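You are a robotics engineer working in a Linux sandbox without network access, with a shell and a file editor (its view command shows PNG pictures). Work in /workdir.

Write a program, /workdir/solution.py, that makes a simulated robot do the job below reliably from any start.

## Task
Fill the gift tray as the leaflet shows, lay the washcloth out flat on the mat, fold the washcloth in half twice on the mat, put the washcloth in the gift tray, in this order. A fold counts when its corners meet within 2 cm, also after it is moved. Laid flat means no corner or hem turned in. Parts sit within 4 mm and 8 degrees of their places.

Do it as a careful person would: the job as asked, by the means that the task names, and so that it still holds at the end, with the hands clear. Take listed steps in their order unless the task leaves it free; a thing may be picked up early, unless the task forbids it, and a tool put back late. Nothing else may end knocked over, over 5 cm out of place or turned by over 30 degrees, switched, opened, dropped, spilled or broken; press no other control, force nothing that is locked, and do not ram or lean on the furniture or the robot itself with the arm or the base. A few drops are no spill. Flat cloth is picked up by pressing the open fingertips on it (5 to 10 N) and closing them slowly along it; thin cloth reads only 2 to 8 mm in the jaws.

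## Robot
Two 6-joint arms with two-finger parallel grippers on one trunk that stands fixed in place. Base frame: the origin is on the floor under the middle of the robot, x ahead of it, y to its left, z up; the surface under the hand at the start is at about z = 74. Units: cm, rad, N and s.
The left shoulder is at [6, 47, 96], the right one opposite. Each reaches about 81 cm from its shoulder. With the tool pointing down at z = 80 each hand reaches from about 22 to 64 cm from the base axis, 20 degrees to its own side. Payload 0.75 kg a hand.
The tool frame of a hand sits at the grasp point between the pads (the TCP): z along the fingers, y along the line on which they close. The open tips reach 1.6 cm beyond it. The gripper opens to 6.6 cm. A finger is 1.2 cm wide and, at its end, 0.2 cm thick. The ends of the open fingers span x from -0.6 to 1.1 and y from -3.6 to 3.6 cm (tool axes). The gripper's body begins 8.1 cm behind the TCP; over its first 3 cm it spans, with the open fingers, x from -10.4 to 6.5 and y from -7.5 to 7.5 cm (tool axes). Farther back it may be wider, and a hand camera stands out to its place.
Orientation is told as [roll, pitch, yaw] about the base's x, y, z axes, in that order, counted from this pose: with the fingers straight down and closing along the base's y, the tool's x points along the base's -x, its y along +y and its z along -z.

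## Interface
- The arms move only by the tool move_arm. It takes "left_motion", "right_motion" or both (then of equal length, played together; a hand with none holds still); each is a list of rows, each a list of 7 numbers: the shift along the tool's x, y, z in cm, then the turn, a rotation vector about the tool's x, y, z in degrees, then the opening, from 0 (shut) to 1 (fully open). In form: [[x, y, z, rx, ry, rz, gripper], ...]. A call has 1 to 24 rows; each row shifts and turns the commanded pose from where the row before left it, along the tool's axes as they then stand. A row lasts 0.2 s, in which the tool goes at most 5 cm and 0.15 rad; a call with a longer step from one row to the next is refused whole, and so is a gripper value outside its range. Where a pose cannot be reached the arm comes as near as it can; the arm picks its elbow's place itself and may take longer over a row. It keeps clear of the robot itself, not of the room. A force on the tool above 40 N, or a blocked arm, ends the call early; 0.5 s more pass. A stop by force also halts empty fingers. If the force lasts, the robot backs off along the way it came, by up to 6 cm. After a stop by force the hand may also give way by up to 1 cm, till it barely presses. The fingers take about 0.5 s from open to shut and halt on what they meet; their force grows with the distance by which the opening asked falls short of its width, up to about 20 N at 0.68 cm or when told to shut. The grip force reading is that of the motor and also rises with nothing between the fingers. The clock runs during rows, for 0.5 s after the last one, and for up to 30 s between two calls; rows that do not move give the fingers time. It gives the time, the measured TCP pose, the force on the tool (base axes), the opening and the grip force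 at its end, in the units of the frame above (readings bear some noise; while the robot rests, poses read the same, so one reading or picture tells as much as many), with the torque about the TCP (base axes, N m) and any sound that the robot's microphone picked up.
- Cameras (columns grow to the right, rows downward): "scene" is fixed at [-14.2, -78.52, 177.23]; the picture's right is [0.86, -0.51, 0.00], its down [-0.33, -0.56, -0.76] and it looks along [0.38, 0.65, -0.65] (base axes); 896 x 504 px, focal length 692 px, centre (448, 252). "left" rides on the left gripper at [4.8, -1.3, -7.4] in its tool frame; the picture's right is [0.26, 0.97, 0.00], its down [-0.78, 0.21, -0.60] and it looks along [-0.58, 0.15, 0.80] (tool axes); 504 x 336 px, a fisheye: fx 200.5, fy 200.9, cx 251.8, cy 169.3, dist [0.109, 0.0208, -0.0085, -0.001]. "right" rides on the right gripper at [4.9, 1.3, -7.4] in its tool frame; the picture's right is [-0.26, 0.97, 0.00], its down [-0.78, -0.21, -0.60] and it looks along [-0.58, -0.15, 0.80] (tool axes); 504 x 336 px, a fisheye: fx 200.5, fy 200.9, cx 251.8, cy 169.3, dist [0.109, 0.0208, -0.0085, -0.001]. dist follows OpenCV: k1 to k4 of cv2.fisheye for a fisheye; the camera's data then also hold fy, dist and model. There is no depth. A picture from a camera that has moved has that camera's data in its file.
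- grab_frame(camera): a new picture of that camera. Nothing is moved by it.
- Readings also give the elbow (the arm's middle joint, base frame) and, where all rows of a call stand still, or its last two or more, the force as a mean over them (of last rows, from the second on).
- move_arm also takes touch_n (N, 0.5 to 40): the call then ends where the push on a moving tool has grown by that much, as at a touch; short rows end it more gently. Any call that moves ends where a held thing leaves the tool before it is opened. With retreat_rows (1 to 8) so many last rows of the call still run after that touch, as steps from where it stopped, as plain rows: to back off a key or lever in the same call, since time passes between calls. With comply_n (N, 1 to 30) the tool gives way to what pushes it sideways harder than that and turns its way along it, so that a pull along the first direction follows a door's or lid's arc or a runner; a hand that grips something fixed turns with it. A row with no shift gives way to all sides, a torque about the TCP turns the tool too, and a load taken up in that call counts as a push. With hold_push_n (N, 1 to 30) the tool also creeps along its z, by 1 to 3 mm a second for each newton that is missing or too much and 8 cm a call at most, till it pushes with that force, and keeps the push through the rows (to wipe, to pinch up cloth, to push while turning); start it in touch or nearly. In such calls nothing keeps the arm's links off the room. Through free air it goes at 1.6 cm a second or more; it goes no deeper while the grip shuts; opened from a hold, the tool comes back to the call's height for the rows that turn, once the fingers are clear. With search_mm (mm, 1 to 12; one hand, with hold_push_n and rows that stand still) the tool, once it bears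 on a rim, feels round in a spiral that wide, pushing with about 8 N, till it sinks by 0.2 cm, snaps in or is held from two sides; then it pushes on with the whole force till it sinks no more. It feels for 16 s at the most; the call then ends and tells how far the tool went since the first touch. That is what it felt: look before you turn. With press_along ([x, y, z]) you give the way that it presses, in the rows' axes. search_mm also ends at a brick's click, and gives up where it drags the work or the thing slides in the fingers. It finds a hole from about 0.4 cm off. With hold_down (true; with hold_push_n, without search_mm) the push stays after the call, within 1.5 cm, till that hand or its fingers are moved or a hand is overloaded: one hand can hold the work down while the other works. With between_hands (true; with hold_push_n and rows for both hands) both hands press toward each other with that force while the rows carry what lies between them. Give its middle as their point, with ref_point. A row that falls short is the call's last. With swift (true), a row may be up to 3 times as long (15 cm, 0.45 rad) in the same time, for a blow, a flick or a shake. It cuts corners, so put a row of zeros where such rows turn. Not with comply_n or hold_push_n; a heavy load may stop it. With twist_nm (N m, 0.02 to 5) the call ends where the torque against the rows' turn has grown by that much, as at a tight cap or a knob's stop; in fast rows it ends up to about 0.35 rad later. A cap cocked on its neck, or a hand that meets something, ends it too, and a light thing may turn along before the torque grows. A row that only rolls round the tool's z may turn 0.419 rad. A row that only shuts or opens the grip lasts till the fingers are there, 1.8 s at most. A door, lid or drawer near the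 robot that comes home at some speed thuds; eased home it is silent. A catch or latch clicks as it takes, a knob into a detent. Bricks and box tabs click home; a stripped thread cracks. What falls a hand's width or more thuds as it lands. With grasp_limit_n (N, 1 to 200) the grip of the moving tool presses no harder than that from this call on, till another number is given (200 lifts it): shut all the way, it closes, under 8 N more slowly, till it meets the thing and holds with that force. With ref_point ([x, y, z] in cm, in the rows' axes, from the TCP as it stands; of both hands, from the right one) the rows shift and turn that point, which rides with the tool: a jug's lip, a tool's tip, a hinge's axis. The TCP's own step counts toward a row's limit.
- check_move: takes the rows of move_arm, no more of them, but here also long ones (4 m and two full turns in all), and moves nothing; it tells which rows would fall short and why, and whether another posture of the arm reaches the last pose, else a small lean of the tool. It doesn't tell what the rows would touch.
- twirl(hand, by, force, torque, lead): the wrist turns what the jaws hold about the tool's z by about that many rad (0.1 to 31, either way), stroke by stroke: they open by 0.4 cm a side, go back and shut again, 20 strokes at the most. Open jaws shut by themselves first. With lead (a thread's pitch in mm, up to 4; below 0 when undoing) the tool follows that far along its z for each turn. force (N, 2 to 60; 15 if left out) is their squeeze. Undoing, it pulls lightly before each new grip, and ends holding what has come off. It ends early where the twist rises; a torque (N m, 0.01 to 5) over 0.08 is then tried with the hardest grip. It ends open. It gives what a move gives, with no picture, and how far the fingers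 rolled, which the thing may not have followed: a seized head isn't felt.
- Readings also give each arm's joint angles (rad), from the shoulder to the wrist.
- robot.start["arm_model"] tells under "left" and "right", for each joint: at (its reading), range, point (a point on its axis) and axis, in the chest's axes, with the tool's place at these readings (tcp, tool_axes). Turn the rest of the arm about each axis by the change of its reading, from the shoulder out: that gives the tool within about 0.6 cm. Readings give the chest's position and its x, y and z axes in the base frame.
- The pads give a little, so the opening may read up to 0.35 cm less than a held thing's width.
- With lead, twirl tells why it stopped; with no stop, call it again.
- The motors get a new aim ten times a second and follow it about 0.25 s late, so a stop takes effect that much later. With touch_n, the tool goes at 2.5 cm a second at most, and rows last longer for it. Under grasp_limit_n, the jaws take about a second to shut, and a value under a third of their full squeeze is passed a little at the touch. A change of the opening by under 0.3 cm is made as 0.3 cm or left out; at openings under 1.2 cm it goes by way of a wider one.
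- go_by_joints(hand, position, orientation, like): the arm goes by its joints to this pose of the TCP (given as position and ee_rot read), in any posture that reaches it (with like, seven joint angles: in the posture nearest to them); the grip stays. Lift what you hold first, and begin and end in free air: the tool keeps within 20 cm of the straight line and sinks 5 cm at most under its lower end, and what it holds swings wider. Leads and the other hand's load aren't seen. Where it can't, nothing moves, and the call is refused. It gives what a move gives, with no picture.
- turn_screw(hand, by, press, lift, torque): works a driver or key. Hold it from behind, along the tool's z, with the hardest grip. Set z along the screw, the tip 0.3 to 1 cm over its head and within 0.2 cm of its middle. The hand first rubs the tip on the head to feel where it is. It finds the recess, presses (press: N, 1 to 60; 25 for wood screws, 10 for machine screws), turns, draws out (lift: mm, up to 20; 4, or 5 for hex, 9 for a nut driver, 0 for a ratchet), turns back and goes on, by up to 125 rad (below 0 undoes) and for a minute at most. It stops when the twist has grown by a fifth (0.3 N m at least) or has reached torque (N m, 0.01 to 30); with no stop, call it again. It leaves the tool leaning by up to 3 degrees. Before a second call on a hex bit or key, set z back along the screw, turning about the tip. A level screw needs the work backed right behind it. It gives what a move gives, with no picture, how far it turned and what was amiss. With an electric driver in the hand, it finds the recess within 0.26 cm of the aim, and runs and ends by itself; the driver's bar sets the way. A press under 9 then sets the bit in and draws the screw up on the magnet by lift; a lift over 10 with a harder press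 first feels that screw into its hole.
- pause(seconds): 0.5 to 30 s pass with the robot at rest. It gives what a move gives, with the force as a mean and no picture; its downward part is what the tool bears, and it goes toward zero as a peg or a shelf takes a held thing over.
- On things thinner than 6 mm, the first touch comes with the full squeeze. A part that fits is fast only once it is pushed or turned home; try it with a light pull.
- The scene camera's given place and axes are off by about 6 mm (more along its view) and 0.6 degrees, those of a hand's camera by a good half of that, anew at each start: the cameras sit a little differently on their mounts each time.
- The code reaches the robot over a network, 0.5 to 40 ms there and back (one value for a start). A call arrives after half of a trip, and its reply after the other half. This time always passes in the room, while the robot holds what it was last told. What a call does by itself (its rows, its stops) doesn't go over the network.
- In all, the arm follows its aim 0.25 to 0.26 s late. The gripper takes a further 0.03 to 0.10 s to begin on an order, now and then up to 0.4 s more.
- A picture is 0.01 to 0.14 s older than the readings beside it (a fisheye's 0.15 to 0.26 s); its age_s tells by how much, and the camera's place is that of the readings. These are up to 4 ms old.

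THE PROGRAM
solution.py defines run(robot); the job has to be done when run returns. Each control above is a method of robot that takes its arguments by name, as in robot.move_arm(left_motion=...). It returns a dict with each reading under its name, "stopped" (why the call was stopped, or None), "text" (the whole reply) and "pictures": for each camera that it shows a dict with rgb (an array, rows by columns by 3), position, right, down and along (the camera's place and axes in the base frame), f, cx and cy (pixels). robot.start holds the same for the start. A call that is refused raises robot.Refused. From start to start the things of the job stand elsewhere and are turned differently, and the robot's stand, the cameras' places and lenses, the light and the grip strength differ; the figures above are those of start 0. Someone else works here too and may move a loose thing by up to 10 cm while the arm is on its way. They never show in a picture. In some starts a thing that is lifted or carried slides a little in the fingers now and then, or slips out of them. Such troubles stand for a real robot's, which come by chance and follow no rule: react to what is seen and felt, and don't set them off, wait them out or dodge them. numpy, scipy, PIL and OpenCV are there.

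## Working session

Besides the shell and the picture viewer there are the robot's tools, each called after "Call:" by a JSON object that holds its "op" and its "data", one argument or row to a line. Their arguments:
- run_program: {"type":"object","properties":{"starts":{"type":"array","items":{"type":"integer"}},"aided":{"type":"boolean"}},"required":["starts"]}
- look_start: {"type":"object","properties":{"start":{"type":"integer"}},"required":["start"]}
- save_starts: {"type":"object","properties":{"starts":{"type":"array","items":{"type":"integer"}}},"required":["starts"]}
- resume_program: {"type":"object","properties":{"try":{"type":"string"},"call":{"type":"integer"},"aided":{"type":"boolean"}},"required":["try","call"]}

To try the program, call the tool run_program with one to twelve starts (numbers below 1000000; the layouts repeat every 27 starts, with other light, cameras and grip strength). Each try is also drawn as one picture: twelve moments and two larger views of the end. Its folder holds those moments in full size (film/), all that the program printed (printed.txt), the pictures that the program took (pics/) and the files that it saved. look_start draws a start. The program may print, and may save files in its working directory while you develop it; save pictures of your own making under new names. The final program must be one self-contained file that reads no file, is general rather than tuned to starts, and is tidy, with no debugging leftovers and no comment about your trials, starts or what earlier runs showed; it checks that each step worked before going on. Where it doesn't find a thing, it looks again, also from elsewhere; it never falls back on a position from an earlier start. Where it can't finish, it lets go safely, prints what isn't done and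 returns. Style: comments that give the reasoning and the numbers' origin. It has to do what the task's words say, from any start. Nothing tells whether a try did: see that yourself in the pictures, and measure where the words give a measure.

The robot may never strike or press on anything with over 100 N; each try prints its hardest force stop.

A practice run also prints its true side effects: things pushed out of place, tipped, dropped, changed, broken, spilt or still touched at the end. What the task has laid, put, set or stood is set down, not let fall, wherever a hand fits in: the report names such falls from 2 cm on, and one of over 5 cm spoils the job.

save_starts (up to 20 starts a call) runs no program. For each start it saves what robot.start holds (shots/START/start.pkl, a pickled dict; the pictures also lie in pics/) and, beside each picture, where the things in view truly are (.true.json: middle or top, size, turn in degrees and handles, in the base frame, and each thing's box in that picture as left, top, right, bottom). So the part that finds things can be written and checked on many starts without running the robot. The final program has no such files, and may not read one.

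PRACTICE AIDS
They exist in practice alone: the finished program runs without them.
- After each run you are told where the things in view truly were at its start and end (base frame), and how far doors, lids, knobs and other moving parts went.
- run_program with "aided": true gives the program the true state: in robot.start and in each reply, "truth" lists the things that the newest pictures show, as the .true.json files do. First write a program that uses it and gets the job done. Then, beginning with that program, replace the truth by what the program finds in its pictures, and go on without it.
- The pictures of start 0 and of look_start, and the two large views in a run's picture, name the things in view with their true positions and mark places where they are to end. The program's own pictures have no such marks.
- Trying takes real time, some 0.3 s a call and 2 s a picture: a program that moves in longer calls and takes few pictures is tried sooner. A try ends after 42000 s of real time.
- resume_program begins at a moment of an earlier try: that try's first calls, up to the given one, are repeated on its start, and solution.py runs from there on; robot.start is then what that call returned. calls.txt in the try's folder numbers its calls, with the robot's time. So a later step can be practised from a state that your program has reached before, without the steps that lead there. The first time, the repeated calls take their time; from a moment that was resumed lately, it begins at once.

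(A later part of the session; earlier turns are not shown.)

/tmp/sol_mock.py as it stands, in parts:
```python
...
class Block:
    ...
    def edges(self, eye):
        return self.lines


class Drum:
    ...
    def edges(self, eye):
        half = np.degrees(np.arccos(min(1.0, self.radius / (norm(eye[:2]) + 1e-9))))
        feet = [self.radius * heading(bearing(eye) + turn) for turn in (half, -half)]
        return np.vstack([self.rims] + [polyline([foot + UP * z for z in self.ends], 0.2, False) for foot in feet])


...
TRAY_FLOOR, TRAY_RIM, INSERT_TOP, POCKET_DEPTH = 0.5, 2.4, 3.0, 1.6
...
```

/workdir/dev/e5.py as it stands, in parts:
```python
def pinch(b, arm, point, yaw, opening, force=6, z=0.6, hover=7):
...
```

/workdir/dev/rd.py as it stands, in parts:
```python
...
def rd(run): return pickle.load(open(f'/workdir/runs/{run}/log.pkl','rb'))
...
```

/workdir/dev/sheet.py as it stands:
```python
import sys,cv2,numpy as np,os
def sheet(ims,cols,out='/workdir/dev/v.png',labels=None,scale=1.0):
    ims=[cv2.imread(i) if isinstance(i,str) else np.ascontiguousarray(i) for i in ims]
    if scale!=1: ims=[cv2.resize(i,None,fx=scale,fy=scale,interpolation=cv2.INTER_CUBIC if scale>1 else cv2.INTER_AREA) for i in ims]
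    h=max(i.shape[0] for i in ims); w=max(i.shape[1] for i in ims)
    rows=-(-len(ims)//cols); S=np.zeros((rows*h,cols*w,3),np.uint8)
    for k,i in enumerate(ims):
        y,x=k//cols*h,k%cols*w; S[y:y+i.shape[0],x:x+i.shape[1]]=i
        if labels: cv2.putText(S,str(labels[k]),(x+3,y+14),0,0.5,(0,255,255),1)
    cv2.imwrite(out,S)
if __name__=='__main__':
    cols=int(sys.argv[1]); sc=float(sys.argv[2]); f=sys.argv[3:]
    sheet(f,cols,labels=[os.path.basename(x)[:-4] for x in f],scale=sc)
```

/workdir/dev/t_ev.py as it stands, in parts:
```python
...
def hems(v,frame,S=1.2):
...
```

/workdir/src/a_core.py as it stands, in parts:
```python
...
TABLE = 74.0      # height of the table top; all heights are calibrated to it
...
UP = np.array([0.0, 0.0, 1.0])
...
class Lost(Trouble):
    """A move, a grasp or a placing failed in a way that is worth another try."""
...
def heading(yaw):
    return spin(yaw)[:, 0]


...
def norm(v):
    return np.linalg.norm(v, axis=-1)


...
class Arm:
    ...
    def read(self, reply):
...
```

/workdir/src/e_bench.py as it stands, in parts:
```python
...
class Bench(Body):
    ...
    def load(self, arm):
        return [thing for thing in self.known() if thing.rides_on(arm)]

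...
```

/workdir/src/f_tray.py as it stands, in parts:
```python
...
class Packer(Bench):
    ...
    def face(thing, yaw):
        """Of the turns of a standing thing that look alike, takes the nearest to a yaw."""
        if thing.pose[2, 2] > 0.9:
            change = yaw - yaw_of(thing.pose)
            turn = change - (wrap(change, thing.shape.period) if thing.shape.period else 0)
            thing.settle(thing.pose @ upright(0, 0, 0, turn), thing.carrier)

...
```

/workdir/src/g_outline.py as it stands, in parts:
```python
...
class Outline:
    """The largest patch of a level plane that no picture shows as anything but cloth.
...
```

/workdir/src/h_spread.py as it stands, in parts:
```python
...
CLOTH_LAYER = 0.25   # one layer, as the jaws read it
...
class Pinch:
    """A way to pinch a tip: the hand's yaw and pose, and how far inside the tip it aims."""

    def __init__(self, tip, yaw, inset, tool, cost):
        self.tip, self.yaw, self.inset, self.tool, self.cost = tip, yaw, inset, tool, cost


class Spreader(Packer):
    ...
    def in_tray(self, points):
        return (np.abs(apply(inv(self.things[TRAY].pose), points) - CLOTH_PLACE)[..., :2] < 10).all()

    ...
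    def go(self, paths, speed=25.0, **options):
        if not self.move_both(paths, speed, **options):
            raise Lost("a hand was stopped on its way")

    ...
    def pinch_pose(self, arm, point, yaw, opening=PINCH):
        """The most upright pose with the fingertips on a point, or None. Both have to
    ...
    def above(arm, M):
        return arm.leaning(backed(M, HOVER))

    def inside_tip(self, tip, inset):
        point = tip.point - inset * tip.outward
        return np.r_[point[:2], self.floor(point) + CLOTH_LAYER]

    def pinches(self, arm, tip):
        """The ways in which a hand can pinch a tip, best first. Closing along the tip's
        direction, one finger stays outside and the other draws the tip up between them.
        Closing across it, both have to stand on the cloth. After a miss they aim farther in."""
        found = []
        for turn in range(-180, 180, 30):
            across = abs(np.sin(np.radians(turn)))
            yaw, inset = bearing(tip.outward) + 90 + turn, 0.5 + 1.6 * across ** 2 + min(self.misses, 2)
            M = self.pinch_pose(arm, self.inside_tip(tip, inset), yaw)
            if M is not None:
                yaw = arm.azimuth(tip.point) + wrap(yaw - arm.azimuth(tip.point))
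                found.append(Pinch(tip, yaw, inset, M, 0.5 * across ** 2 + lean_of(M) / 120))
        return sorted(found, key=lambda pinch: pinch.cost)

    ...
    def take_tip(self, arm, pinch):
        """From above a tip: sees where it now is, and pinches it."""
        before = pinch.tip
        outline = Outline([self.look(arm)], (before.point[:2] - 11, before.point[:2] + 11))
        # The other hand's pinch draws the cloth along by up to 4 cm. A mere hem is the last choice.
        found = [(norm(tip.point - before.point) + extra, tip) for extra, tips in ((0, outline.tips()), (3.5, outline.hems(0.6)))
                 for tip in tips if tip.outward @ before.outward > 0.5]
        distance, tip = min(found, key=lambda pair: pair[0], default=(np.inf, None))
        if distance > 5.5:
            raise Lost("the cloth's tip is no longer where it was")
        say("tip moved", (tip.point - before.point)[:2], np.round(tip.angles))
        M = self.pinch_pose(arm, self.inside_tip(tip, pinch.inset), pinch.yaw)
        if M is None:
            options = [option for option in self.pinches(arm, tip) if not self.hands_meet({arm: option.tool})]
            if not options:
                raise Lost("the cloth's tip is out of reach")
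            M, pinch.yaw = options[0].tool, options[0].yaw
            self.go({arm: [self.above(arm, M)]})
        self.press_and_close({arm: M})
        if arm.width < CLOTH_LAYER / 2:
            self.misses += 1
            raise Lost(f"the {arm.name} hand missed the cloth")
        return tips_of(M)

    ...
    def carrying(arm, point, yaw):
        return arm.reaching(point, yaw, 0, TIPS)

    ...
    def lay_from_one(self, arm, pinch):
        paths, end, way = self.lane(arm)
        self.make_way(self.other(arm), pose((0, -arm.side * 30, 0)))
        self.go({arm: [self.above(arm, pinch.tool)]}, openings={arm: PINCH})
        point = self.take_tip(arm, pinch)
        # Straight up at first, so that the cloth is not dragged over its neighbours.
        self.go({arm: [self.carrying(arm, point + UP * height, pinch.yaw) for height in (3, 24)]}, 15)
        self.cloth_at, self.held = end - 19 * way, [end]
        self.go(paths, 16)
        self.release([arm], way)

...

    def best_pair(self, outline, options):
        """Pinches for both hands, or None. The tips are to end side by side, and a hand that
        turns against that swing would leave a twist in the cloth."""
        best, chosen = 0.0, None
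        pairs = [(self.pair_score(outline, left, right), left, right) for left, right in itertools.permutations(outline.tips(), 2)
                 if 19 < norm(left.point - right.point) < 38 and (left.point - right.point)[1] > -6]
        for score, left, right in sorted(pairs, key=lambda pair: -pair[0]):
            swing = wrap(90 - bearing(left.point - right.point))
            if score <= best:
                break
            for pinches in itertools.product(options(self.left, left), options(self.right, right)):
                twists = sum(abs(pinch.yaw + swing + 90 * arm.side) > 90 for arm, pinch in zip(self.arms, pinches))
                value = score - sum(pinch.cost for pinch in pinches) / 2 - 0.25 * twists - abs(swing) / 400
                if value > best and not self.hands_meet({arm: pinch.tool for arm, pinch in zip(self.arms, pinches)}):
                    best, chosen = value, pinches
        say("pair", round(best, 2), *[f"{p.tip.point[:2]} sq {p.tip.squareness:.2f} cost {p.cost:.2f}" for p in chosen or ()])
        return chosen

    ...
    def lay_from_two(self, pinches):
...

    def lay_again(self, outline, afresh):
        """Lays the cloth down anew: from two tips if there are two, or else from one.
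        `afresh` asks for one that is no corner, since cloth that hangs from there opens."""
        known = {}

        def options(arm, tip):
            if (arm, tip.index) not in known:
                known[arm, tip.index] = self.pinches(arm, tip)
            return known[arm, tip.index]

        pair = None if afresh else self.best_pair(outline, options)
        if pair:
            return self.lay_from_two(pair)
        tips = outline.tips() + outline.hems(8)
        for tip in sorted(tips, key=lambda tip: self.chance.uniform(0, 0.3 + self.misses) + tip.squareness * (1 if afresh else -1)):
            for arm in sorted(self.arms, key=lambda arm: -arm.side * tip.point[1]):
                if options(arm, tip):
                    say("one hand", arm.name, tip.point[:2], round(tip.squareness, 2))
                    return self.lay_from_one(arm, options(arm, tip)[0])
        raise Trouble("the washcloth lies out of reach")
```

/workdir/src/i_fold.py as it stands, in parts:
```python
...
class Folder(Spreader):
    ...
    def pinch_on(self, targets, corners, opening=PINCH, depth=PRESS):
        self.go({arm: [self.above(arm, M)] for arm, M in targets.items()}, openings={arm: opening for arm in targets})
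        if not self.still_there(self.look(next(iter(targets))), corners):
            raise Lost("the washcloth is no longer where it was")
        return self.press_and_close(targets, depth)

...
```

```bash
cd /workdir && cat > dev/t_stop.py <<'EOF'
exec(open('/workdir/dev/rd.py').read())
for f in sorted(glob.glob('/workdir/runs/023*/log.pkl')):
    log=pickle.load(open(f,'rb'))
    for i,(n,k,r) in enumerate(log):
        if n=='move_arm' and r.get('stopped'):
            print(f.split('/')[3],'|',r['stopped'][:200])
            for n2,k2,r2 in log[i-5:i+5]:
                if n2=='note' and k2['tag']=='state': print('      state',k2['name'],k2.get('kind'))
                if n2=='move_arm':
                    h='right' if 'right_motion' in k2 else 'left'; m=np.array(k2[h+'_motion']); print('   ',h,len(m),'sum',m[:,:6].sum(0),m[-1,6].round(2),'t',r2['time'],r2[h+'_position'],r2[h+'_contact_force'],r2[h+'_gripper_width'],r2[h+'_gripper_force'],'*' if r2 is r else '')
EOF
python3 dev/t_stop.py | cut -c1-220 | head -70; python3 dev/t_e12.py -c 023_start244 023_start245 023_start247 023_start253 023_start254 023_start256 023_start258 023_start262 023_start269 2>&1 | cut -c1-200 | head -60
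```

```text
023_start245 | stopped in row 2 (left hand): the held thing left the tool; the commanded pose is now the measured one
    left 2 sum [-0.05 -0.28  0.97 -0.01 -0.08  0.1 ] 0.85 t 496.0 [32.14, 6.62, 78.51] [0.6, 0.2, 1.2] 5.6 0.1 
    left 5 sum [-0.06 -0.7   2.46  0.17 -0.13  0.13] 0.85 t 497.6 [32.23, 6.36, 76.53] [-1.0, 2.7, 9.7] 5.6 0.4 
      state cpressed 1
    left 1 sum [-0.21 -0.23 -0.06 -4.81 -0.22  0.16] 0.56 t 498.3 [32.41, 6.16, 76.52] [-0.2, 0.4, 11.5] 3.76 2.0 
      state cpressed 1
    left 2 sum [-0.34 -0.43 -0.07 -8.59 -0.34  0.18] 0.3 t 500.2 [32.44, 5.81, 76.77] [-0.5, 0.4, 5.8] 2.08 3.6 *
023_start247 | stopped in row 4 (right hand): the held thing left the tool; the commanded pose is now the measured one
    right 2 sum [ 0.03  0.18  0.99 -0.01 -0.    0.03] 0.85 t 266.6 [34.96, -2.21, 78.36] [0.8, -0.3, 0.8] 5.58 0.0 
    right 5 sum [-0.08  0.58  2.73 -0.02 -0.02 -0.02] 0.85 t 268.1 [34.96, -2.23, 76.41] [-4.1, -7.0, 14.3] 5.6 0.4 
      state cpressed 2
    right 2 sum [ 0.15  0.52  0.74  4.79  0.55 -0.22] 0.56 t 269.0 [35.26, -2.0, 76.38] [-4.3, -5.1, 21.1] 3.73 1.2 
      state cpressed 2
    right 4 sum [-0.72 -0.82 -1.7  10.18 -2.15  1.05] 0.3 t 271.2 [35.26, -1.73, 76.48] [-1.1, -0.4, 4.2] 1.85 2.5 *
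    right 5 sum [ -0.15  -5.45 -10.06  -0.01  -0.54   0.39] 0.3 t 273.2 [35.14, -1.91, 86.67] [1.2, -0.8, -1.8] 1.84 0.8 
    right 7 sum [ 14.01  -7.22 -15.47 -17.82  -8.72   0.58] 1.0 t 275.2 [36.32, -16.06, 104.04] [0.6, 2.3, 0.5] 6.61 0.0 
023_start258 | stopped in row 2 (left hand): the held thing left the tool; the commanded pose is now the measured one
    left 1 sum [-0.   -0.21  0.96  0.01 -0.04  0.01] 0.85 t 456.1 [33.21, 8.47, 78.31] [0.8, -0.5, 0.3] 5.59 0.1 
    left 5 sum [-0.09 -0.54  2.48 -0.   -0.06  0.05] 0.85 t 457.7 [33.24, 8.41, 76.31] [-3.0, 3.3, 12.2] 5.62 0.4 
      state cpressed 1
    left 1 sum [ 0.17 -0.31  0.49 -4.85  0.27  0.06] 0.56 t 458.9 [33.38, 8.2, 76.28] [-2.3, 2.1, 17.4] 3.57 3.1 
      state cpressed 1
    left 2 sum [-0.25  0.09 -0.36 -9.61 -1.01 -0.42] 0.3 t 460.6 [33.41, 7.93, 76.39] [-0.3, 1.1, 4.0] 2.13 1.9 *
    left 5 sum [ -0.29   5.36 -10.01  -0.11  -0.48  -0.22] 0.3 t 462.1 [33.26, 8.27, 86.5] [-0.4, 0.5, -2.2] 1.82 1.2 
    right 7 sum [-26.19   7.02   4.38  -5.99  -7.18 -39.96] 1.0 t 464.1 [34.0, -10.04, 103.51] [-1.7, -2.7, -1.3] 6.61 0.1 
023_start262 | stopped in row 2 (right hand): the held thing left the tool; the commanded pose is now the measured one
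    right 1 sum [-0.03  0.14  0.93  0.16 -0.17 -0.04] 1.0 t 286.9 [32.1, -3.88, 78.14] [-0.5, -1.4, 1.4] 6.6 0.1 
    right 5 sum [ 0.06  0.47  2.61 -0.   -0.   -0.03] 1.0 t 288.5 [32.15, -3.76, 76.37] [-2.5, -5.4, 12.5] 6.58 0.1 
      state cpressed 3
    right 1 sum [-0.45  0.23 -0.26  4.58 -0.71  0.14] 0.67 t 289.7 [32.43, -3.62, 76.34] [-3.9, -8.1, 11.8] 4.39 0.0 
      state cpressed 3
    right 2 sum [ 0.1   0.37  0.16  8.75  0.11 -0.16] 0.36 t 291.5 [32.69, -3.55, 76.17] [-0.3, 0.2, 5.3] 2.29 1.8 *
    right 5 sum [ -0.57  -4.04 -10.42  -0.69  -0.63  -0.21] 0.36 t 293.1 [32.5, -3.52, 86.19] [-0.6, 0.1, -2.5] 2.24 0.1 
    right 9 sum [ 16.38 -12.61 -15.57 -11.46 -19.5  -42.83] 1.0 t 295.5 [32.92, -23.16, 104.63] [1.7, 1.3, 0.6] 6.6 0.1 
== 023_start244
151 t196 fold2    gap  1.8 (1.2 0.3 2.0) (-0.2 -0.9 2.9) (0.7 -1.2 1.0) (0.0 0.0 0.3) 
163 t211 cbefore  gap  1.8 (1.2 0.3 2.0) (-0.2 -0.9 2.9) (0.7 -1.2 1.0) (0.0 0.0 0.3) [-3.1 -3.9 10.2] w=6.56 kind=0
166 t216 cpressed gap  1.7 (1.2 0.2 1.0) (-0.2 -0.8 2.8) (0.6 -1.2 0.8) (-0.1 0.0 0.3) [-0.3 -1.5 0.1] w=6.59 kind=0 F=[-2, -5, 8]
167 t218 cshut    gap  2.0 (1.2 0.1 3.2) (-0.4 -1.1 3.8) (0.2 -0.8 1.3) (0.3 -0.3 1.2) [-0.3 -1.4 0.0] w=0.83 kind=0 F=[-3, -7, 10]
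168 t223 chang    gap  1.9 (-11.5 -11.9 25.6) (-13.1 -12.7 26.7) (-12.6 -13.4 24.1) (-12.5 -13.0 23.8) [-13.2 -14.2 23.3] w=0.77 kind=0
171 t229 claid    gap  1.7 (1.1 0.8 2.7) (-0.4 -0.1 3.7) (-0.0 -0.5 1.0) (0.1 -0.1 0.7) [-0.6 -1.3 0.1] w=0.77 kind=0
172 t230 copened  gap  2.2 (1.5 0.5 1.9) (0.1 0.2 2.7) (0.8 -1.6 0.9) (-0.2 -0.3 0.4) [-0.4 -1.5 0.3] w=6.59 kind=0
173 t232 cdone    gap  2.2 (1.5 0.5 1.9) (0.1 0.2 2.7) (0.8 -1.6 0.9) (-0.2 -0.3 0.4) [-0.1 -1.3 10.9] w=6.59 kind=0
179 t238 cbefore  gap  2.2 (1.7 0.8 1.9) (0.3 0.5 2.7) (1.0 -1.3 0.9) (0.0 0.0 0.4) [-2.6 -1.3 11.4] w=5.6 kind=1
182 t243 cpressed gap  2.1 (2.2 0.2 2.0) (0.8 -0.4 3.0) (1.9 -1.7 1.1) (0.4 -0.2 0.6) [-2.1 -1.5 0.4] w=5.6 kind=1 F=[-2, -3, 11]
183 t245 cpressed gap  2.1 (2.2 0.7 2.1) (0.8 -0.0 3.6) (1.9 -1.1 1.2) (0.4 0.3 0.6) [-2.1 -1.9 0.6] w=3.62 kind=1 F=[2, 3, 5]
184 t246 cpressed gap  2.5 (1.8 1.0 2.5) (0.7 -0.7 4.8) (1.9 -0.8 1.7) (-0.0 -0.7 1.5) [-2.0 -2.1 0.7] w=1.89 kind=1 F=[3, 4, 6]
185 t247 cshut    gap  2.5 (1.9 0.6 2.8) (0.6 -0.6 5.0) (2.0 -1.2 2.1) (-0.1 -0.9 1.8) [-2.0 -2.0 0.8] w=1.02 kind=1 F=[3, 0, 4]
186 t250 chang    gap  2.2 (0.9 -9.3 18.6) (-0.8 -10.8 20.1) (1.3 -10.7 17.6) (-0.7 -10.7 16.8) [-2.1 -11.7 15.3] w=0.99 kind=1
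188 t255 claid    gap  2.5 (1.6 1.0 3.7) (0.4 -0.2 5.9) (1.7 -0.6 2.7) (-0.4 -0.5 2.6) [-2.3 -1.6 1.7] w=0.99 kind=1
189 t256 copened  gap  2.2 (1.5 0.6 0.5) (0.1 0.7 1.9) (1.0 -1.1 0.7) (-0.4 -0.6 0.5) [-2.2 -1.1 1.3] w=6.56 kind=1
190 t258 cdone    gap  2.3 (1.2 1.0 0.4) (-0.2 1.0 1.8) (0.7 -0.7 0.6) (-0.7 -0.3 0.5) [-1.9 0.7 12.4] w=6.59 kind=1
205 t276 cbefore  gap  2.3 (1.9 1.3 0.4) (0.5 1.3 1.8) (1.4 -0.4 0.6) (0.0 0.0 0.5) [-5.3 -0.8 11.4] w=5.6 kind=2
208 t279 cpressed gap  2.1 (2.5 0.9 0.5) (0.9 1.1 2.2) (1.9 -0.6 0.6) (0.7 -0.1 0.6) [-5.2 -1.1 0.7] w=5.6 kind=2 F=[-4, -4, 8]
209 t281 cpressed gap  2.2 (2.7 1.1 0.6) (0.9 1.4 2.1) (2.1 -0.6 0.6) (0.9 0.1 0.5) [-5.1 -1.7 0.6] w=3.68 kind=2 F=[2, 1, 15]
210 t282 cpressed gap  2.6 (1.9 1.8 0.5) (-0.1 2.1 2.6) (1.7 0.3 0.6) (0.7 0.7 0.6) [-5.3 -1.8 0.8] w=2.05 kind=2 F=[3, 3, 5]
211 t284 cshut    gap  1.9 (1.6 2.2 1.0) (0.0 1.8 5.1) (1.6 0.8 0.8) (0.8 1.2 0.6) [-5.3 -1.9 1.0] w=0.8 kind=2 F=[3, 3, 6]
212 t287 chang    gap 12.5 (-1.3 -5.8 19.0) (-1.3 -9.2 21.1) (-1.2 -5.9 16.4) (-7.4 1.8 1.4) [-5.8 -11.2 15.2] w=0.67 kind=2
214 t291 claid    gap  5.9 (1.2 3.7 1.9) (0.1 2.5 6.1) (2.0 1.2 1.0) (-3.6 2.8 0.5) [-5.4 -0.7 1.7] w=0.67 kind=2
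215 t292 copened  gap  5.9 (1.6 3.4 0.5) (-0.4 3.3 0.9) (1.9 0.8 0.3) (-3.6 2.9 0.2) [-5.5 -0.8 1.5] w=6.53 kind=2
216 t295 cdone    gap  5.9 (1.2 3.8 0.5) (-0.7 3.8 0.9) (1.5 1.3 0.3) (-3.9 3.4 0.3) [-5.5 1.0 12.4] w=6.59 kind=2
    219 UNFOLD
303 t423 fold2    gap  3.2 (3.2 -0.3 0.3) (2.9 -0.7 1.7) (1.1 -1.9 0.6) (0.0 0.0 0.3) 
311 t432 cbefore  gap  3.2 (3.2 -0.3 0.3) (2.9 -0.7 1.7) (1.1 -1.9 0.6) (0.0 0.0 0.3) [0.7 -2.3 11.9] w=6.59 kind=3
314 t436 cpressed gap  3.2 (2.9 -0.4 0.1) (2.4 -0.9 1.6) (0.7 -2.0 0.6) (-0.3 -0.1 0.3) [0.6 -2.4 0.8] w=6.59 kind=3 F=[-3, 5, 10]
315 t437 cpressed gap  2.8 (1.5 -1.7 0.3) (1.9 -1.3 1.7) (1.2 -1.6 1.0) (0.6 0.9 0.3) [0.5 -2.6 0.6] w=3.49 kind=3 F=[3, -2, 4]
316 t438 cpressed gap  2.4 (1.2 -2.0 0.3) (1.7 -1.5 1.8) (1.0 -2.0 1.3) (0.9 0.4 0.3) [0.5 -2.6 0.6] w=2.37 kind=3 F=[3, -2, 3]
317 t439 cshut    gap  2.1 (0.6 -2.4 0.8) (1.3 -1.9 2.2) (0.6 -2.2 1.6) (0.8 -0.3 1.2) [0.4 -2.6 0.9] w=0.9 kind=3 F=[2, -1, 6]
318 t443 chang    gap  2.1 (-9.8 -13.1 19.8) (-9.4 -12.7 21.3) (-9.8 -12.9 20.7) (-9.8 -11.0 20.4) [-10.0 -13.1 19.8] w=0.86 kind=3
320 t449 claid    gap  2.1 (1.3 -2.1 1.6) (2.0 -1.6 3.2) (1.4 -1.8 2.5) (1.3 -0.0 1.9) [1.2 -2.2 1.6] w=0.86 kind=3
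321 t450 copened  gap  2.2 (2.9 -0.5 0.3) (3.9 0.4 2.2) (2.7 -0.7 1.3) (1.8 1.3 0.3) [1.2 -2.1 1.5] w=6.59 kind=3
322 t452 cdone    gap  2.8 (2.9 -0.5 0.3) (4.5 0.7 1.2) (2.8 -0.7 1.1) (1.8 1.4 0.3) [2.1 -0.8 12.3] w=6.59 kind=3
328 t457 cbefore  gap  2.8 (1.1 -1.8 0.3) (2.7 -0.7 1.2) (1.0 -2.0 1.1) (0.0 0.0 0.3) [1.0 -1.8 11.0] w=6.59 kind=0
331 t461 cpressed gap  2.9 (1.4 -1.6 0.2) (2.9 -0.7 1.2) (0.9 -2.0 0.6) (-0.0 -0.1 0.3) [0.8 -1.9 0.3] w=6.59 kind=0 F=[-1, 2, 14]
332 t464 cshut    gap  2.5 (1.4 0.3 1.4) (2.6 -1.0 2.5) (0.6 -2.1 1.1) (0.9 -1.4 0.7) [0.6 -2.3 0.3] w=1.06 kind=0 F=[2, 1, 14]
333 t468 chang    gap  2.6 (-9.8 -11.9 22.6) (-9.3 -12.6 23.7) (-11.4 -13.9 23.1) (-11.4 -13.4 22.5) [-11.7 -14.2 22.4] w=1.02 kind=0
335 t473 claid    gap  2.9 (2.3 0.6 1.6) (2.7 -0.7 2.7) (0.9 -1.8 1.3) (1.1 -1.1 0.9) [0.9 -2.0 0.5] w=1.02 kind=0
336 t475 copened  gap  3.3 (3.3 -0.3 0.6) (3.2 -0.5 1.5) (0.8 -2.0 0.7) (-0.0 -0.6 0.3) [0.9 -1.9 0.5] w=6.59 kind=0
337 t477 cdone    gap  3.4 (3.3 -0.3 0.7) (3.4 -0.5 1.7) (0.9 -2.0 0.8) (-0.0 -0.6 0.3) [0.7 -1.8 11.2] w=6.59 kind=0
350 t488 cbefore  gap  3.4 (3.3 0.3 0.7) (3.4 0.1 1.7) (0.9 -1.4 0.8) (0.0 0.0 0.3) [-0.5 -1.9 12.1] w=5.6 kind=1
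353 t492 cpressed gap  3.5 (3.4 0.1 0.9) (3.3 -0.1 1.6) (1.0 -1.5 0.8) (-0.1 0.2 0.6) [-0.7 -1.8 0.6] w=5.63 kind=1 F=[-3, 4, 13]
354 t494 cpressed gap  3.8 (3.4 0.1 1.7) (3.6 -0.4 2.5) (1.0 -1.5 1.3) (-0.1 -1.2 0.4) [-0.8 -2.7 0.6] w=3.58 kind=1 F=[3, -1, 8]
355 t494 cpressed gap  4.0 (3.5 0.1 3.0) (3.7 -0.4 3.6) (0.9 -1.0 1.7) (-0.1 -1.4 0.5) [-0.8 -2.3 0.5] w=2.02 kind=1 F=[1, 0, 8]
356 t496 cshut    gap  4.0 (3.2 0.2 3.3) (3.8 -1.0 4.0) (0.9 -1.2 2.0) (-0.1 -1.9 0.7) [-0.8 -2.5 0.6] w=1.22 kind=1 F=[3, 1, 12]
357 t500 chang    gap  4.3 (3.8 -11.5 19.1) (4.2 -12.9 19.4) (1.1 -11.8 17.5) (0.0 -12.0 16.2) [-0.6 -12.5 15.9] w=1.09 kind=1
359 t504 claid    gap  4.3 (3.8 0.8 3.7) (4.4 -0.3 4.6) (1.2 -0.6 3.0) (0.2 -1.3 1.7) [-0.4 -1.8 1.6] w=1.12 kind=1
360 t505 copened  gap  4.3 (3.1 2.1 0.4) (3.5 1.8 1.3) (0.8 0.6 1.3) (-0.7 1.1 0.6) [-0.4 -1.7 1.4] w=6.59 kind=1
361 t508 cdone    gap  4.6 (3.1 2.1 0.3) (3.3 1.8 0.8) (0.4 0.8 0.8) (-1.2 2.4 1.1) [-0.5 0.0 12.6] w=6.59 kind=1
== 023_start245
162 t232 fold2    gap  3.0 (3.0 -0.4 0.3) (2.5 -1.1 1.4) (1.1 -2.0 0.4) (0.0 0.0 0.3) 
174 t247 cbefore  gap  3.0 (3.0 -0.4 0.3) (2.5 -1.1 1.4) (1.1 -2.0 0.4) (0.0 0.0 0.3) [-1.1 -2.1 11.8] w=5.58 kind=1
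177 t252 cpressed gap  2.9 (3.2 -0.7 0.3) (2.8 -1.6 1.5) (1.3 -2.2 0.4) (0.3 -0.2 0.3) [-0.7 -2.2 0.6] w=5.6 kind=1 F=[-4, -9, 10]
178 t252 cpressed gap  3.0 (3.3 -0.4 1.9) (2.5 -1.6 3.4) (1.4 -2.1 1.3) (0.4 -1.0 0.3) [-0.6 -2.7 0.6] w=3.72 kind=1 F=[2, 3, 7]
179 t253 cpressed gap  3.5 (3.5 -1.1 3.1) (2.5 -2.2 4.0) (1.3 -2.1 1.6) (0.2 -2.1 0.3) [-0.7 -2.8 0.6] w=1.8 kind=1 F=[1, 5, 6]
```

```bash
cd /workdir
cp src/i_fold.py dev/old_i_fold_023.py
cat > src/h_layers.py <<'EOF'


# ---------------------------------------------------------------------------
# How the corners of the folded cloth lie on one another
# ---------------------------------------------------------------------------

NEAR_END, FAR_END, ON_MAT, IN_TRAY = range(4)   # both ends of the strip, then the packet in two places
# The layers of a fold lie 0.6 cm apart, so the second fold leaves the inner one pi * 0.6 =
# 1.9 cm too long. A slant of the first fold moves half of that to the strip's other end.
# For that the upper layer stands out by this much at the near end, and short at the far one.
SKEW = np.array([1.1, -1.0])
FACING = np.array([heading(angle)[:2] for angle in (12, 34, 56, 78)])


class Corner:
    """An open corner of the folded cloth: the point of the floor where its outermost
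    edges cross, and the two directions that they face."""

    def __init__(self, stage, point, first, second):
        self.stage, self.point, self.first, self.second = stage, point, first, second
        self.axes = np.c_[first, second, UP]

    def at(self, *offset):
        return self.point + self.axes @ offset

    def edge(self, view):
        """The points of a picture's outline round the corner, in its axes; None if they are hidden."""
        outline = Outline([view], (self.point[:2] - 11, self.point[:2] + 11), self.point[2], 0.08)
        spots = ((outline.points - self.point) @ self.axes)[:, :2]
        own = norm(spots - spots[spots.sum(1).argmax()]) < 3
        return spots[own] if outline.area > 20 and outline.real[own].all() else None

    def follow(self, view):
        """Moves the point to where a picture from above shows it."""
        spots = self.edge(view)
        if spots is None or norm(spots.max(0)) > 5:
            raise Lost("the washcloth is no longer where it was")
        self.point = self.at(*spots.max(0), 0)

    def sight(self, view):
        """The camera's place, and how far out it sees the cloth reach in some directions."""
        spots = self.edge(view)
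        return None if spots is None else ((view.eye - self.point) @ self.axes, (spots @ FACING.T).max(0))


class Layers:
    """The layers of plain cloth cannot be told apart in a picture, but its outline is seen to
    1 mm, and a slanted view shifts high corners against low ones. So many guesses are drawn from
    the way that folds scatter, and each wanders till it fits the outlines that have been seen."""

    def __init__(self, chance):
        self.chance, self.sights = chance, {}
        self.luck = chance.normal(size=(200, 31))

    @staticmethod
    def corners(luck):
        """For each stage the corners of all guesses, from the lowest layer up, in a Corner's axes."""
        wild = np.sinh(0.5 * luck) / 0.5   # big slips are less rare than a bell curve has them
        skew = SKEW + 0.7 * wild[:, :2]
        slide = (skew[:, :1] - skew[:, 1:]) / 3 + 0.35 * wild[:, 2:3] + 0.2 * wild[:, 3:5]
        near, far = np.c_[-slide[:, 0], skew[:, 0]], np.c_[slide[:, 1], skew[:, 1]]
        upper, lower = near + (1.75, -0.5) + 0.3 * wild[:, 5:7], far + 0.12 * wild[:, 7:9]
        packet = np.stack([-lower, lower, upper, -upper], 1) / 2
        packet[:, 2:] += 0.5 * wild[:, None, 9:11]
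        carried = packet + 0.28 * wild[:, 11:19].reshape(-1, 4, 2)
        places = np.hstack([np.stack([0 * near, near, 0 * far, far], 1), packet, carried])
        # Corners that do not lie on the floor float: by so much, give or take so much.
        usual, spread = np.array([(0.1, 0.4), (1.0, 0.7)] * 2 + [(0.1, 0.4), (0.7, 0.3), (1.1, 0.75), (2.3, 0.6)] * 2).T
        stages = np.split(np.dstack([places, np.maximum(0.3, usual + spread * luck[:, 19:])]), (2, 4, 8), axis=1)
        return [stage - stage.max(1, keepdims=True) * (1, 1, 0) for stage in stages]

    @staticmethod
    def misses(corners, sight):
        """How much farther than the guesses a picture shows the cloth to reach."""
        eye, reach = sight
        shadows = eye[:2] + (corners - eye)[..., :2] * eye[2] / (eye[2] - corners[..., 2:])
        return reach - (shadows @ FACING.T).max(1)

    def misfit(self, luck):
        """Minus the log of each guess's likelihood. A shift of all corners together is free."""
        total, stages = 0.0, self.corners(luck)
        for stage, sights in self.sights.items():
            misses = np.stack([self.misses(stages[stage], sight) for sight in sights], 1)
            misses -= misses.mean(1, keepdims=True) @ FACING @ np.linalg.pinv(FACING)
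            total = total + 4 * np.log1p((misses ** 2).mean(2) / 0.16 ** 2).sum(1)
        return total

    def sift(self):
        """Metropolis steps that keep the bell curve of the luck, at first with a lenient misfit."""
        misfit, shape = self.misfit(self.luck), self.luck.shape
        for leniency in np.maximum(np.geomspace(8, 0.125, 900), 1):
            share = self.chance.uniform(size=shape) ** 2 * (self.chance.uniform(size=shape) < 0.12)
            luck = np.sqrt(1 - share ** 2) * self.luck + share * self.chance.normal(size=shape)
            new = self.misfit(luck)
            better = new - misfit < leniency * self.chance.exponential(size=len(luck))
            self.luck[better], misfit[better] = luck[better], new[better]

    def middle(self, corner, view):
        """The point of the floor under the mean of a corner's layers, by a new picture from above."""
        corner.follow(view)
        corners = self.corners(self.luck)[corner.stage]
        shift = np.linalg.pinv(FACING) @ self.misses(corners, corner.sight(view)).mean(0)
        return corner.at(*corners.mean((0, 1))[:2] + shift, 0)

    def odds(self):
        """The share of the guesses in which all corners meet within 2 cm, at every stage."""
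        places = [corners[..., :2] for corners in self.corners(self.luck)]
        return np.all([norm(stage[:, None] - stage[:, :, None]).max((1, 2)) < 2 for stage in places], axis=0).mean()
EOF
python3 - <<'EOF'
import re
p='/workdir/src/h_spread.py'; s=open(p).read()
s=s.replace('''    """A way to pinch a tip: the hand's yaw and pose, and how far inside the tip it aims."""

    def __init__(self, tip, yaw, inset, tool, cost):
        self.tip, self.yaw, self.inset, self.tool, self.cost = tip, yaw, inset, tool, cost
''','''    """A way to pinch a tip: the hand's yaw and pose, how far inside the tip it aims,
    and how many layers lie there."""

    def __init__(self, tip, yaw, inset, layers, tool, cost):
        self.tip, self.yaw, self.inset, self.layers, self.tool, self.cost = tip, yaw, inset, layers, tool, cost
''')
s=s.replace('''    def inside_tip(self, tip, inset):
        point = tip.point - inset * tip.outward
        return np.r_[point[:2], self.floor(point) + CLOTH_LAYER]

    def pinches(self, arm, tip):
        """The ways in which a hand can pinch a tip, best first. Closing along the tip's
        direction, one finger stays outside and the other draws the tip up between them.
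        Closing across it, both have to stand on the cloth. After a miss they aim farther in."""''','''    def ground(self, point, layers=0):
        """The place under a point on the mat, the table or the tray's floor, or on cloth that lies there."""
        floor = TABLE + TRAY_FLOOR if self.in_tray(point) else self.floor(point)
        return np.r_[point[:2], floor + layers * CLOTH_LAYER]

    def pinches(self, arm, tip, layers=1):
        """The ways in which a hand can pinch a tip, best first. Closing along the tip's
        direction, one finger stays outside and the other draws the tip up between them.
        Closing across it, both have to stand on the cloth. After a miss they aim farther in.
        Of several layers they take the top one alone, if both stand well inside its edges."""''')
s=s.replace('''            M = self.pinch_pose(arm, self.inside_tip(tip, inset), yaw)
''','''            inset = inset if layers == 1 else 4.5 + across
            M = self.pinch_pose(arm, self.ground(tip.point - inset * tip.outward, layers), yaw)
''')
s=s.replace("Pinch(tip, yaw, inset, M,","Pinch(tip, yaw, inset, layers, M,")
s=s.replace("M = self.pinch_pose(arm, self.inside_tip(tip, pinch.inset), pinch.yaw)","M = self.pinch_pose(arm, self.ground(tip.point - pinch.inset * tip.outward, pinch.layers), pinch.yaw)")
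s=s.replace("for option in self.pinches(arm, tip) if not","for option in self.pinches(arm, tip, pinch.layers) if not")
s=s.replace('''        self.go({arm: [self.carrying(arm, point + UP * height, pinch.yaw) for height in (3, 24)]}, 15)
''','''        heights = (3, 24, 41) if self.in_tray(point) else (3, 24)
        self.go({arm: [self.carrying(arm, point + UP * height, pinch.yaw) for height in heights]}, 15)
''')
s=s.replace('''    def best_pair(self, outline, options):''','''    def best_pair(self, outline, tips, options):''').replace("itertools.permutations(outline.tips(), 2)","itertools.permutations(tips, 2)")
s=s.replace('''    def lay_again(self, outline, afresh):
        """Lays the cloth down anew: from two tips if there are two, or else from one.
        `afresh` asks for one that is no corner, since cloth that hangs from there opens."""
        known = {}

        def options(arm, tip):
            if (arm, tip.index) not in known:
                known[arm, tip.index] = self.pinches(arm, tip)
            return known[arm, tip.index]

        pair = None if afresh else self.best_pair(outline, options)
        if pair:
            return self.lay_from_two(pair)
        tips = outline.tips() + outline.hems(8)
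        for tip in''','''    def lay_again(self, outline, tips, afresh=False, layers=1):
        """Lays the cloth down anew: from two of some tips if it can, or else from one.
        `afresh` asks for one that is no corner, since cloth that hangs from there opens."""
        known = {}

        def options(arm, tip):
            if (arm, tip.index) not in known:
                known[arm, tip.index] = self.pinches(arm, tip, layers)
            return known[arm, tip.index]

        pair = None if afresh else self.best_pair(outline, tips, options)
        if pair:
            return self.lay_from_two(pair)
        tips = tips + outline.hems(8)
        for tip in''')
open(p,'w').write(s)
EOF
sed -n 1,200p src/d_things.py | grep -n "Shape(\|TRAY_\|INSERT_TOP\|POCKET\|def points\|def obstacles" ; grep -n "def level_grid" -A8 src/*.py; grep -n "def polyline" -A14 src/*.py; cat dev/t_mock12.py dev/mock.py
```

```text
30:    def points(self):
150:        guess = seat @ pose(UP * (POCKET_DEPTH - rise), rot(heading(way + 90) * min(0.45, rise / half)))
src/d_things.py:39:def level_grid(low, high, step, z):
src/d_things.py-40-    xs, ys = (np.arange(a, b + step / 2, step) for a, b in zip(low, high))
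src/d_things.py-41-    return np.stack([*np.meshgrid(xs, ys, indexing="ij"), np.full((len(xs), len(ys)), z)], -1)
src/d_things.py-42-
src/d_things.py-43-
src/d_things.py-44-def votes(view, colour):
src/d_things.py-45-    """For a colour 1, for the bare ground -1, and less against for what may hide it."""
src/d_things.py-46-    ground = view.mask("table") | view.mask("mat")
src/d_things.py-47-    return np.select([view.mask(colour), ground, view.clear], [1.0, -1.0, -0.4], 0.0)
src/b_view.py:151:def polyline(corners, spacing=0.25, closed=True):
src/b_view.py-152-    """Points along a polygon, each with its tangent, clear of the corners."""
src/b_view.py-153-    corners = np.array(corners, float)
src/b_view.py-154-    ends = np.roll(corners, -1, axis=0) if closed else corners[1:]
src/b_view.py-155-    parts = []
src/b_view.py-156-    for a, b in zip(corners, ends):
src/b_view.py-157-        count = max(2, int(norm(b - a) / spacing))
src/b_view.py-158-        shares = (np.arange(count) + 0.75) / (count + 0.5)
src/b_view.py-159-        parts.append(np.c_[a + shares[:, None] * (b - a), np.tile(unit(b - a), (count, 1))])
src/b_view.py-160-    return np.vstack(parts)
src/b_view.py-161-
src/b_view.py-162-
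src/b_view.py-163-def rectangle(x, y, length, width, z):
src/b_view.py-164-    """Corners, anticlockwise from above."""
src/b_view.py-165-    return np.array([[x + i * length / 2, y + j * width / 2, z] for i, j in ((-1, -1), (1, -1), (1, 1), (-1, 1))])
"""Kinematic mock of the cloth loop: reach problems and exceptions."""
import sys,os,time; sys.path.insert(0,'/workdir/dev'); sys.path.insert(0,'/workdir'); os.chdir('/tmp')
import solution as S, numpy as np, traceback, cv2
from mock import Mock
Real=S.Outline
class Fake(Real):
    def __init__(s,poly):
        P=np.c_[poly,np.full(len(poly),74.45)]; P=np.r_[P,P[:1]]; L=np.r_[0,np.cumsum(S.norm(np.diff(P,axis=0)))]; m=np.arange(0,L[-1],S.CELL)
        s.points=S.gaussian_filter1d(np.array([np.interp(m,L,a) for a in P.T]).T,1.2,axis=0,mode='wrap'); s.real=np.ones(len(m),bool); s.middle=s.points.mean(0); s.area=cv2.contourArea(np.float32(poly))
def rect(c,a,b,yaw=0): return S.apply(S.upright(c[0],c[1],74.45,yaw),S.rectangle(0,0,a,b,0))
_rep=S.report
for n in [int(a) for a in sys.argv[1:]] or S.ORDER:
    m=Mock(S,n); S.LOG=S.Logged(m); S.G=np.eye(4); p=S.Folder(S.LOG); p.mat=S.upright(*S.LOG.truth['mat']['top'],0); S.LIMIT=330
    for a in p.arms: a.lag={1:np.zeros(6),-1:np.zeros(6)}; a.lose_aim()
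    T=p.things; T[S.TRAY].settle(S.tpose('tray'),None); 'card rest' in S.LOG.truth and T[S.REST].settle(S.tpose('card rest'),None)
    sh=p.tray_shift(); T[S.TRAY].settle(S.shifted(T[S.TRAY].pose,sh),None); T[S.INSERT].settle(S.tpose('insert'),None)
    m.held={'left':1.0,'right':1.0}; ev=[f'mat {p.mat[0,3]:.0f},{p.mat[1,3]:.0f}']; t0=time.process_time()
    def look(a): a.view=S.View(m.start['pictures'][a.name],a.tool@a.mount(),a); a.view.balance(np.array([150.,180,150])); return a.view
    p.look=look; p.still_there=lambda *a:True
    st=dict(size=(29.7,29.7,9),at=None,C=np.zeros((4,3)))
    def poly():
        a,b,y=st['size']; return rect(p.cloth_at if st['at'] is None else st['at'],a,b,y)
    def outline(views,area,*a):
        o=Fake(poly()[:,:2])
        if len(views)==1 and st['size'][1]==29.8:
            o.real=(views[0].at(views[0].clear,o.points)>0.99)&(np.abs(o.points[:,:2]-np.mean(area,0))<9).all(1); ev.append(f'real{o.real.sum()}')
        return o
    S.Outline=outline
    S.cloth_truth=lambda:(st['C'].copy(),1.0)
    S.LOG.truth['washcloth']=dict(corners=[[0,0,0]]*4,centre=[0,0,0]); m.tr[:]=[a for a in m.tr if a['name']!='washcloth']
    def report(tag,**k):
        if tag in('pressed','down','cshut'): ev.append(f"{tag}{k.get('kind','')}:{k['lean']}{np.round(k['tip'][:2]).tolist()}")
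        if tag=='closeup': ev.append('cu')
        if tag=='goal': st['C'][:]=k['goal']+(0,0,1.2)
        if tag=='released': st['size']=(15.3,15.3,0)
        return _rep(tag,**k)
    S.report=report
    sp=p.span; p.span=lambda:min(sp(),26.6); mb=p.move_both
    def move_both(paths,*a,**k):
        for arm,path in paths.items():
            for M in path:
                if p.clashes(M,S.hand_solids(3,0.2),p.obstacles()): ev.append(f'CLASH{arm.name[0]}{M[:3,3].round()}')
                if arm.meets_plate(M): ev.append(f'PLATE{arm.name[0]}{M[:3,3].round()}')
                if S.apply(M,S.HAND_CORNERS[S.HAND_CORNERS[:,2]<-2])[:,2].min()<74.8: ev.append('LOW')
        r=mb(paths,*a,**k)
        if p.hands_meet({}) and abs(p.left.tool[2,3]-p.right.tool[2,3])<20: ev.append(f'MEET{p.left.tool[:3,3].round()}{p.right.tool[:3,3].round()}')
        return r
    p.move_both=move_both
    def after(name,size):
        f=getattr(p,name)
        def g(*a,**k):
            st['at']=None; r=f(*a,**k); st['size']=size or st['size']; st['C']*=0; return r
        setattr(p,name,g)
    after('fold_once',(15.3,29.8,0)); after('slide',(29.7,29.7,1)); after('lay_from_one',(14,33,60)); after('lay_from_two',(29.7,29.7,8))
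    p.cloth_at=p.cloth_centre()+(2.5,0,0)
    try: S.cloth_main(p,n)
    except S.TimeUp: pass
    except Exception: ev.append(traceback.format_exc()[-700:])
    print(n,' '.join(ev).replace('.0',''),'t',round(m.t),'cpu',round(time.process_time()-t0),[e[1]['text'] for e in S.LOG.log if e[0]=='note' and e[1].get('text','')[:4] in('LOST',)],flush=True)
"""Kinematics-only stand-in for the robot: catches exceptions and reach problems offline."""
import sys; sys.path.insert(0,'/workdir/dev')
import numpy as np
from mont import load; from truth import truth
from scipy.spatial.transform import Rotation as Rot
class Mock:
    class Refused(Exception): pass
    def __init__(s,S,n):
        s.S=S; s.start=dict(load(n%27)); t=truth(n); s.tr=[dict(a,name=k.replace('_goal','')) for k,a in t.items()]; s.start['truth']=s.tr
        s.arms={h:S.Arm(h,s.start) for h in ('left','right')}; s.cmd={h:a.nominal(a.q) for h,a in s.arms.items()}; s.t=0; s.w={h:6.6 for h in s.arms}; s.hook=None; s.held={}
    def reply(s):
        r=dict(stopped=None,text='',time=s.t,truth=s.tr,pictures={})
        for h,a in s.arms.items():
            M=a.nominal(a.q); r[h+'_position']=M[:3,3].tolist(); r[h+'_ee_rot']=Rot.from_matrix(M[:3,:3]@s.S.DOWN_AXES).as_euler('xyz').tolist()
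            r[h+'_joint angles']=np.insert(a.q,2,0).tolist(); r[h+'_contact_force']=[0,0,0]; r[h+'_gripper_width']=max(s.w[h],s.held.get(h,0.4)); r[h+'_gripper_force']=10
        return r
    def move_arm(s,left_motion=None,right_motion=None,**k):
        for h,rows in (('left',left_motion),('right',right_motion)):
            if rows is None: continue
            assert 1<=len(rows)<=24; a=s.arms[h]; n=len(rows)
            for r in rows:
                assert np.linalg.norm(r[:3])<=5 and np.linalg.norm(np.radians(r[3:6]))<=0.15 or np.allclose(r[3:5],0),r
                s.cmd[h]=s.cmd[h]@s.S.from_six(np.r_[r[:3],np.radians(r[3:6])]); a.q=a.invert(s.cmd[h],a.q); s.w[h]=r[6]*6.6
                e=np.linalg.norm(s.S.to_six(s.S.inv(a.nominal(a.q))@s.cmd[h]))
                if e>0.1 or (a.q<a.range[:,0]).any() or (a.q>a.range[:,1]).any() or abs(a.q[3])>1.5 or a.q[4]<0.12: print('   !!',h,s.cmd[h][:3,3].round(),'e',round(e,2),a.q.round(2))
        s.t+=0.2*n+0.5; return s.reply()
    def pause(s,seconds): s.t+=seconds+0.5; return s.reply()
    def grab_frame(s,camera):
        if s.hook: s.hook(s)
        return dict(stopped=None,text='',truth=s.tr,pictures={})
```

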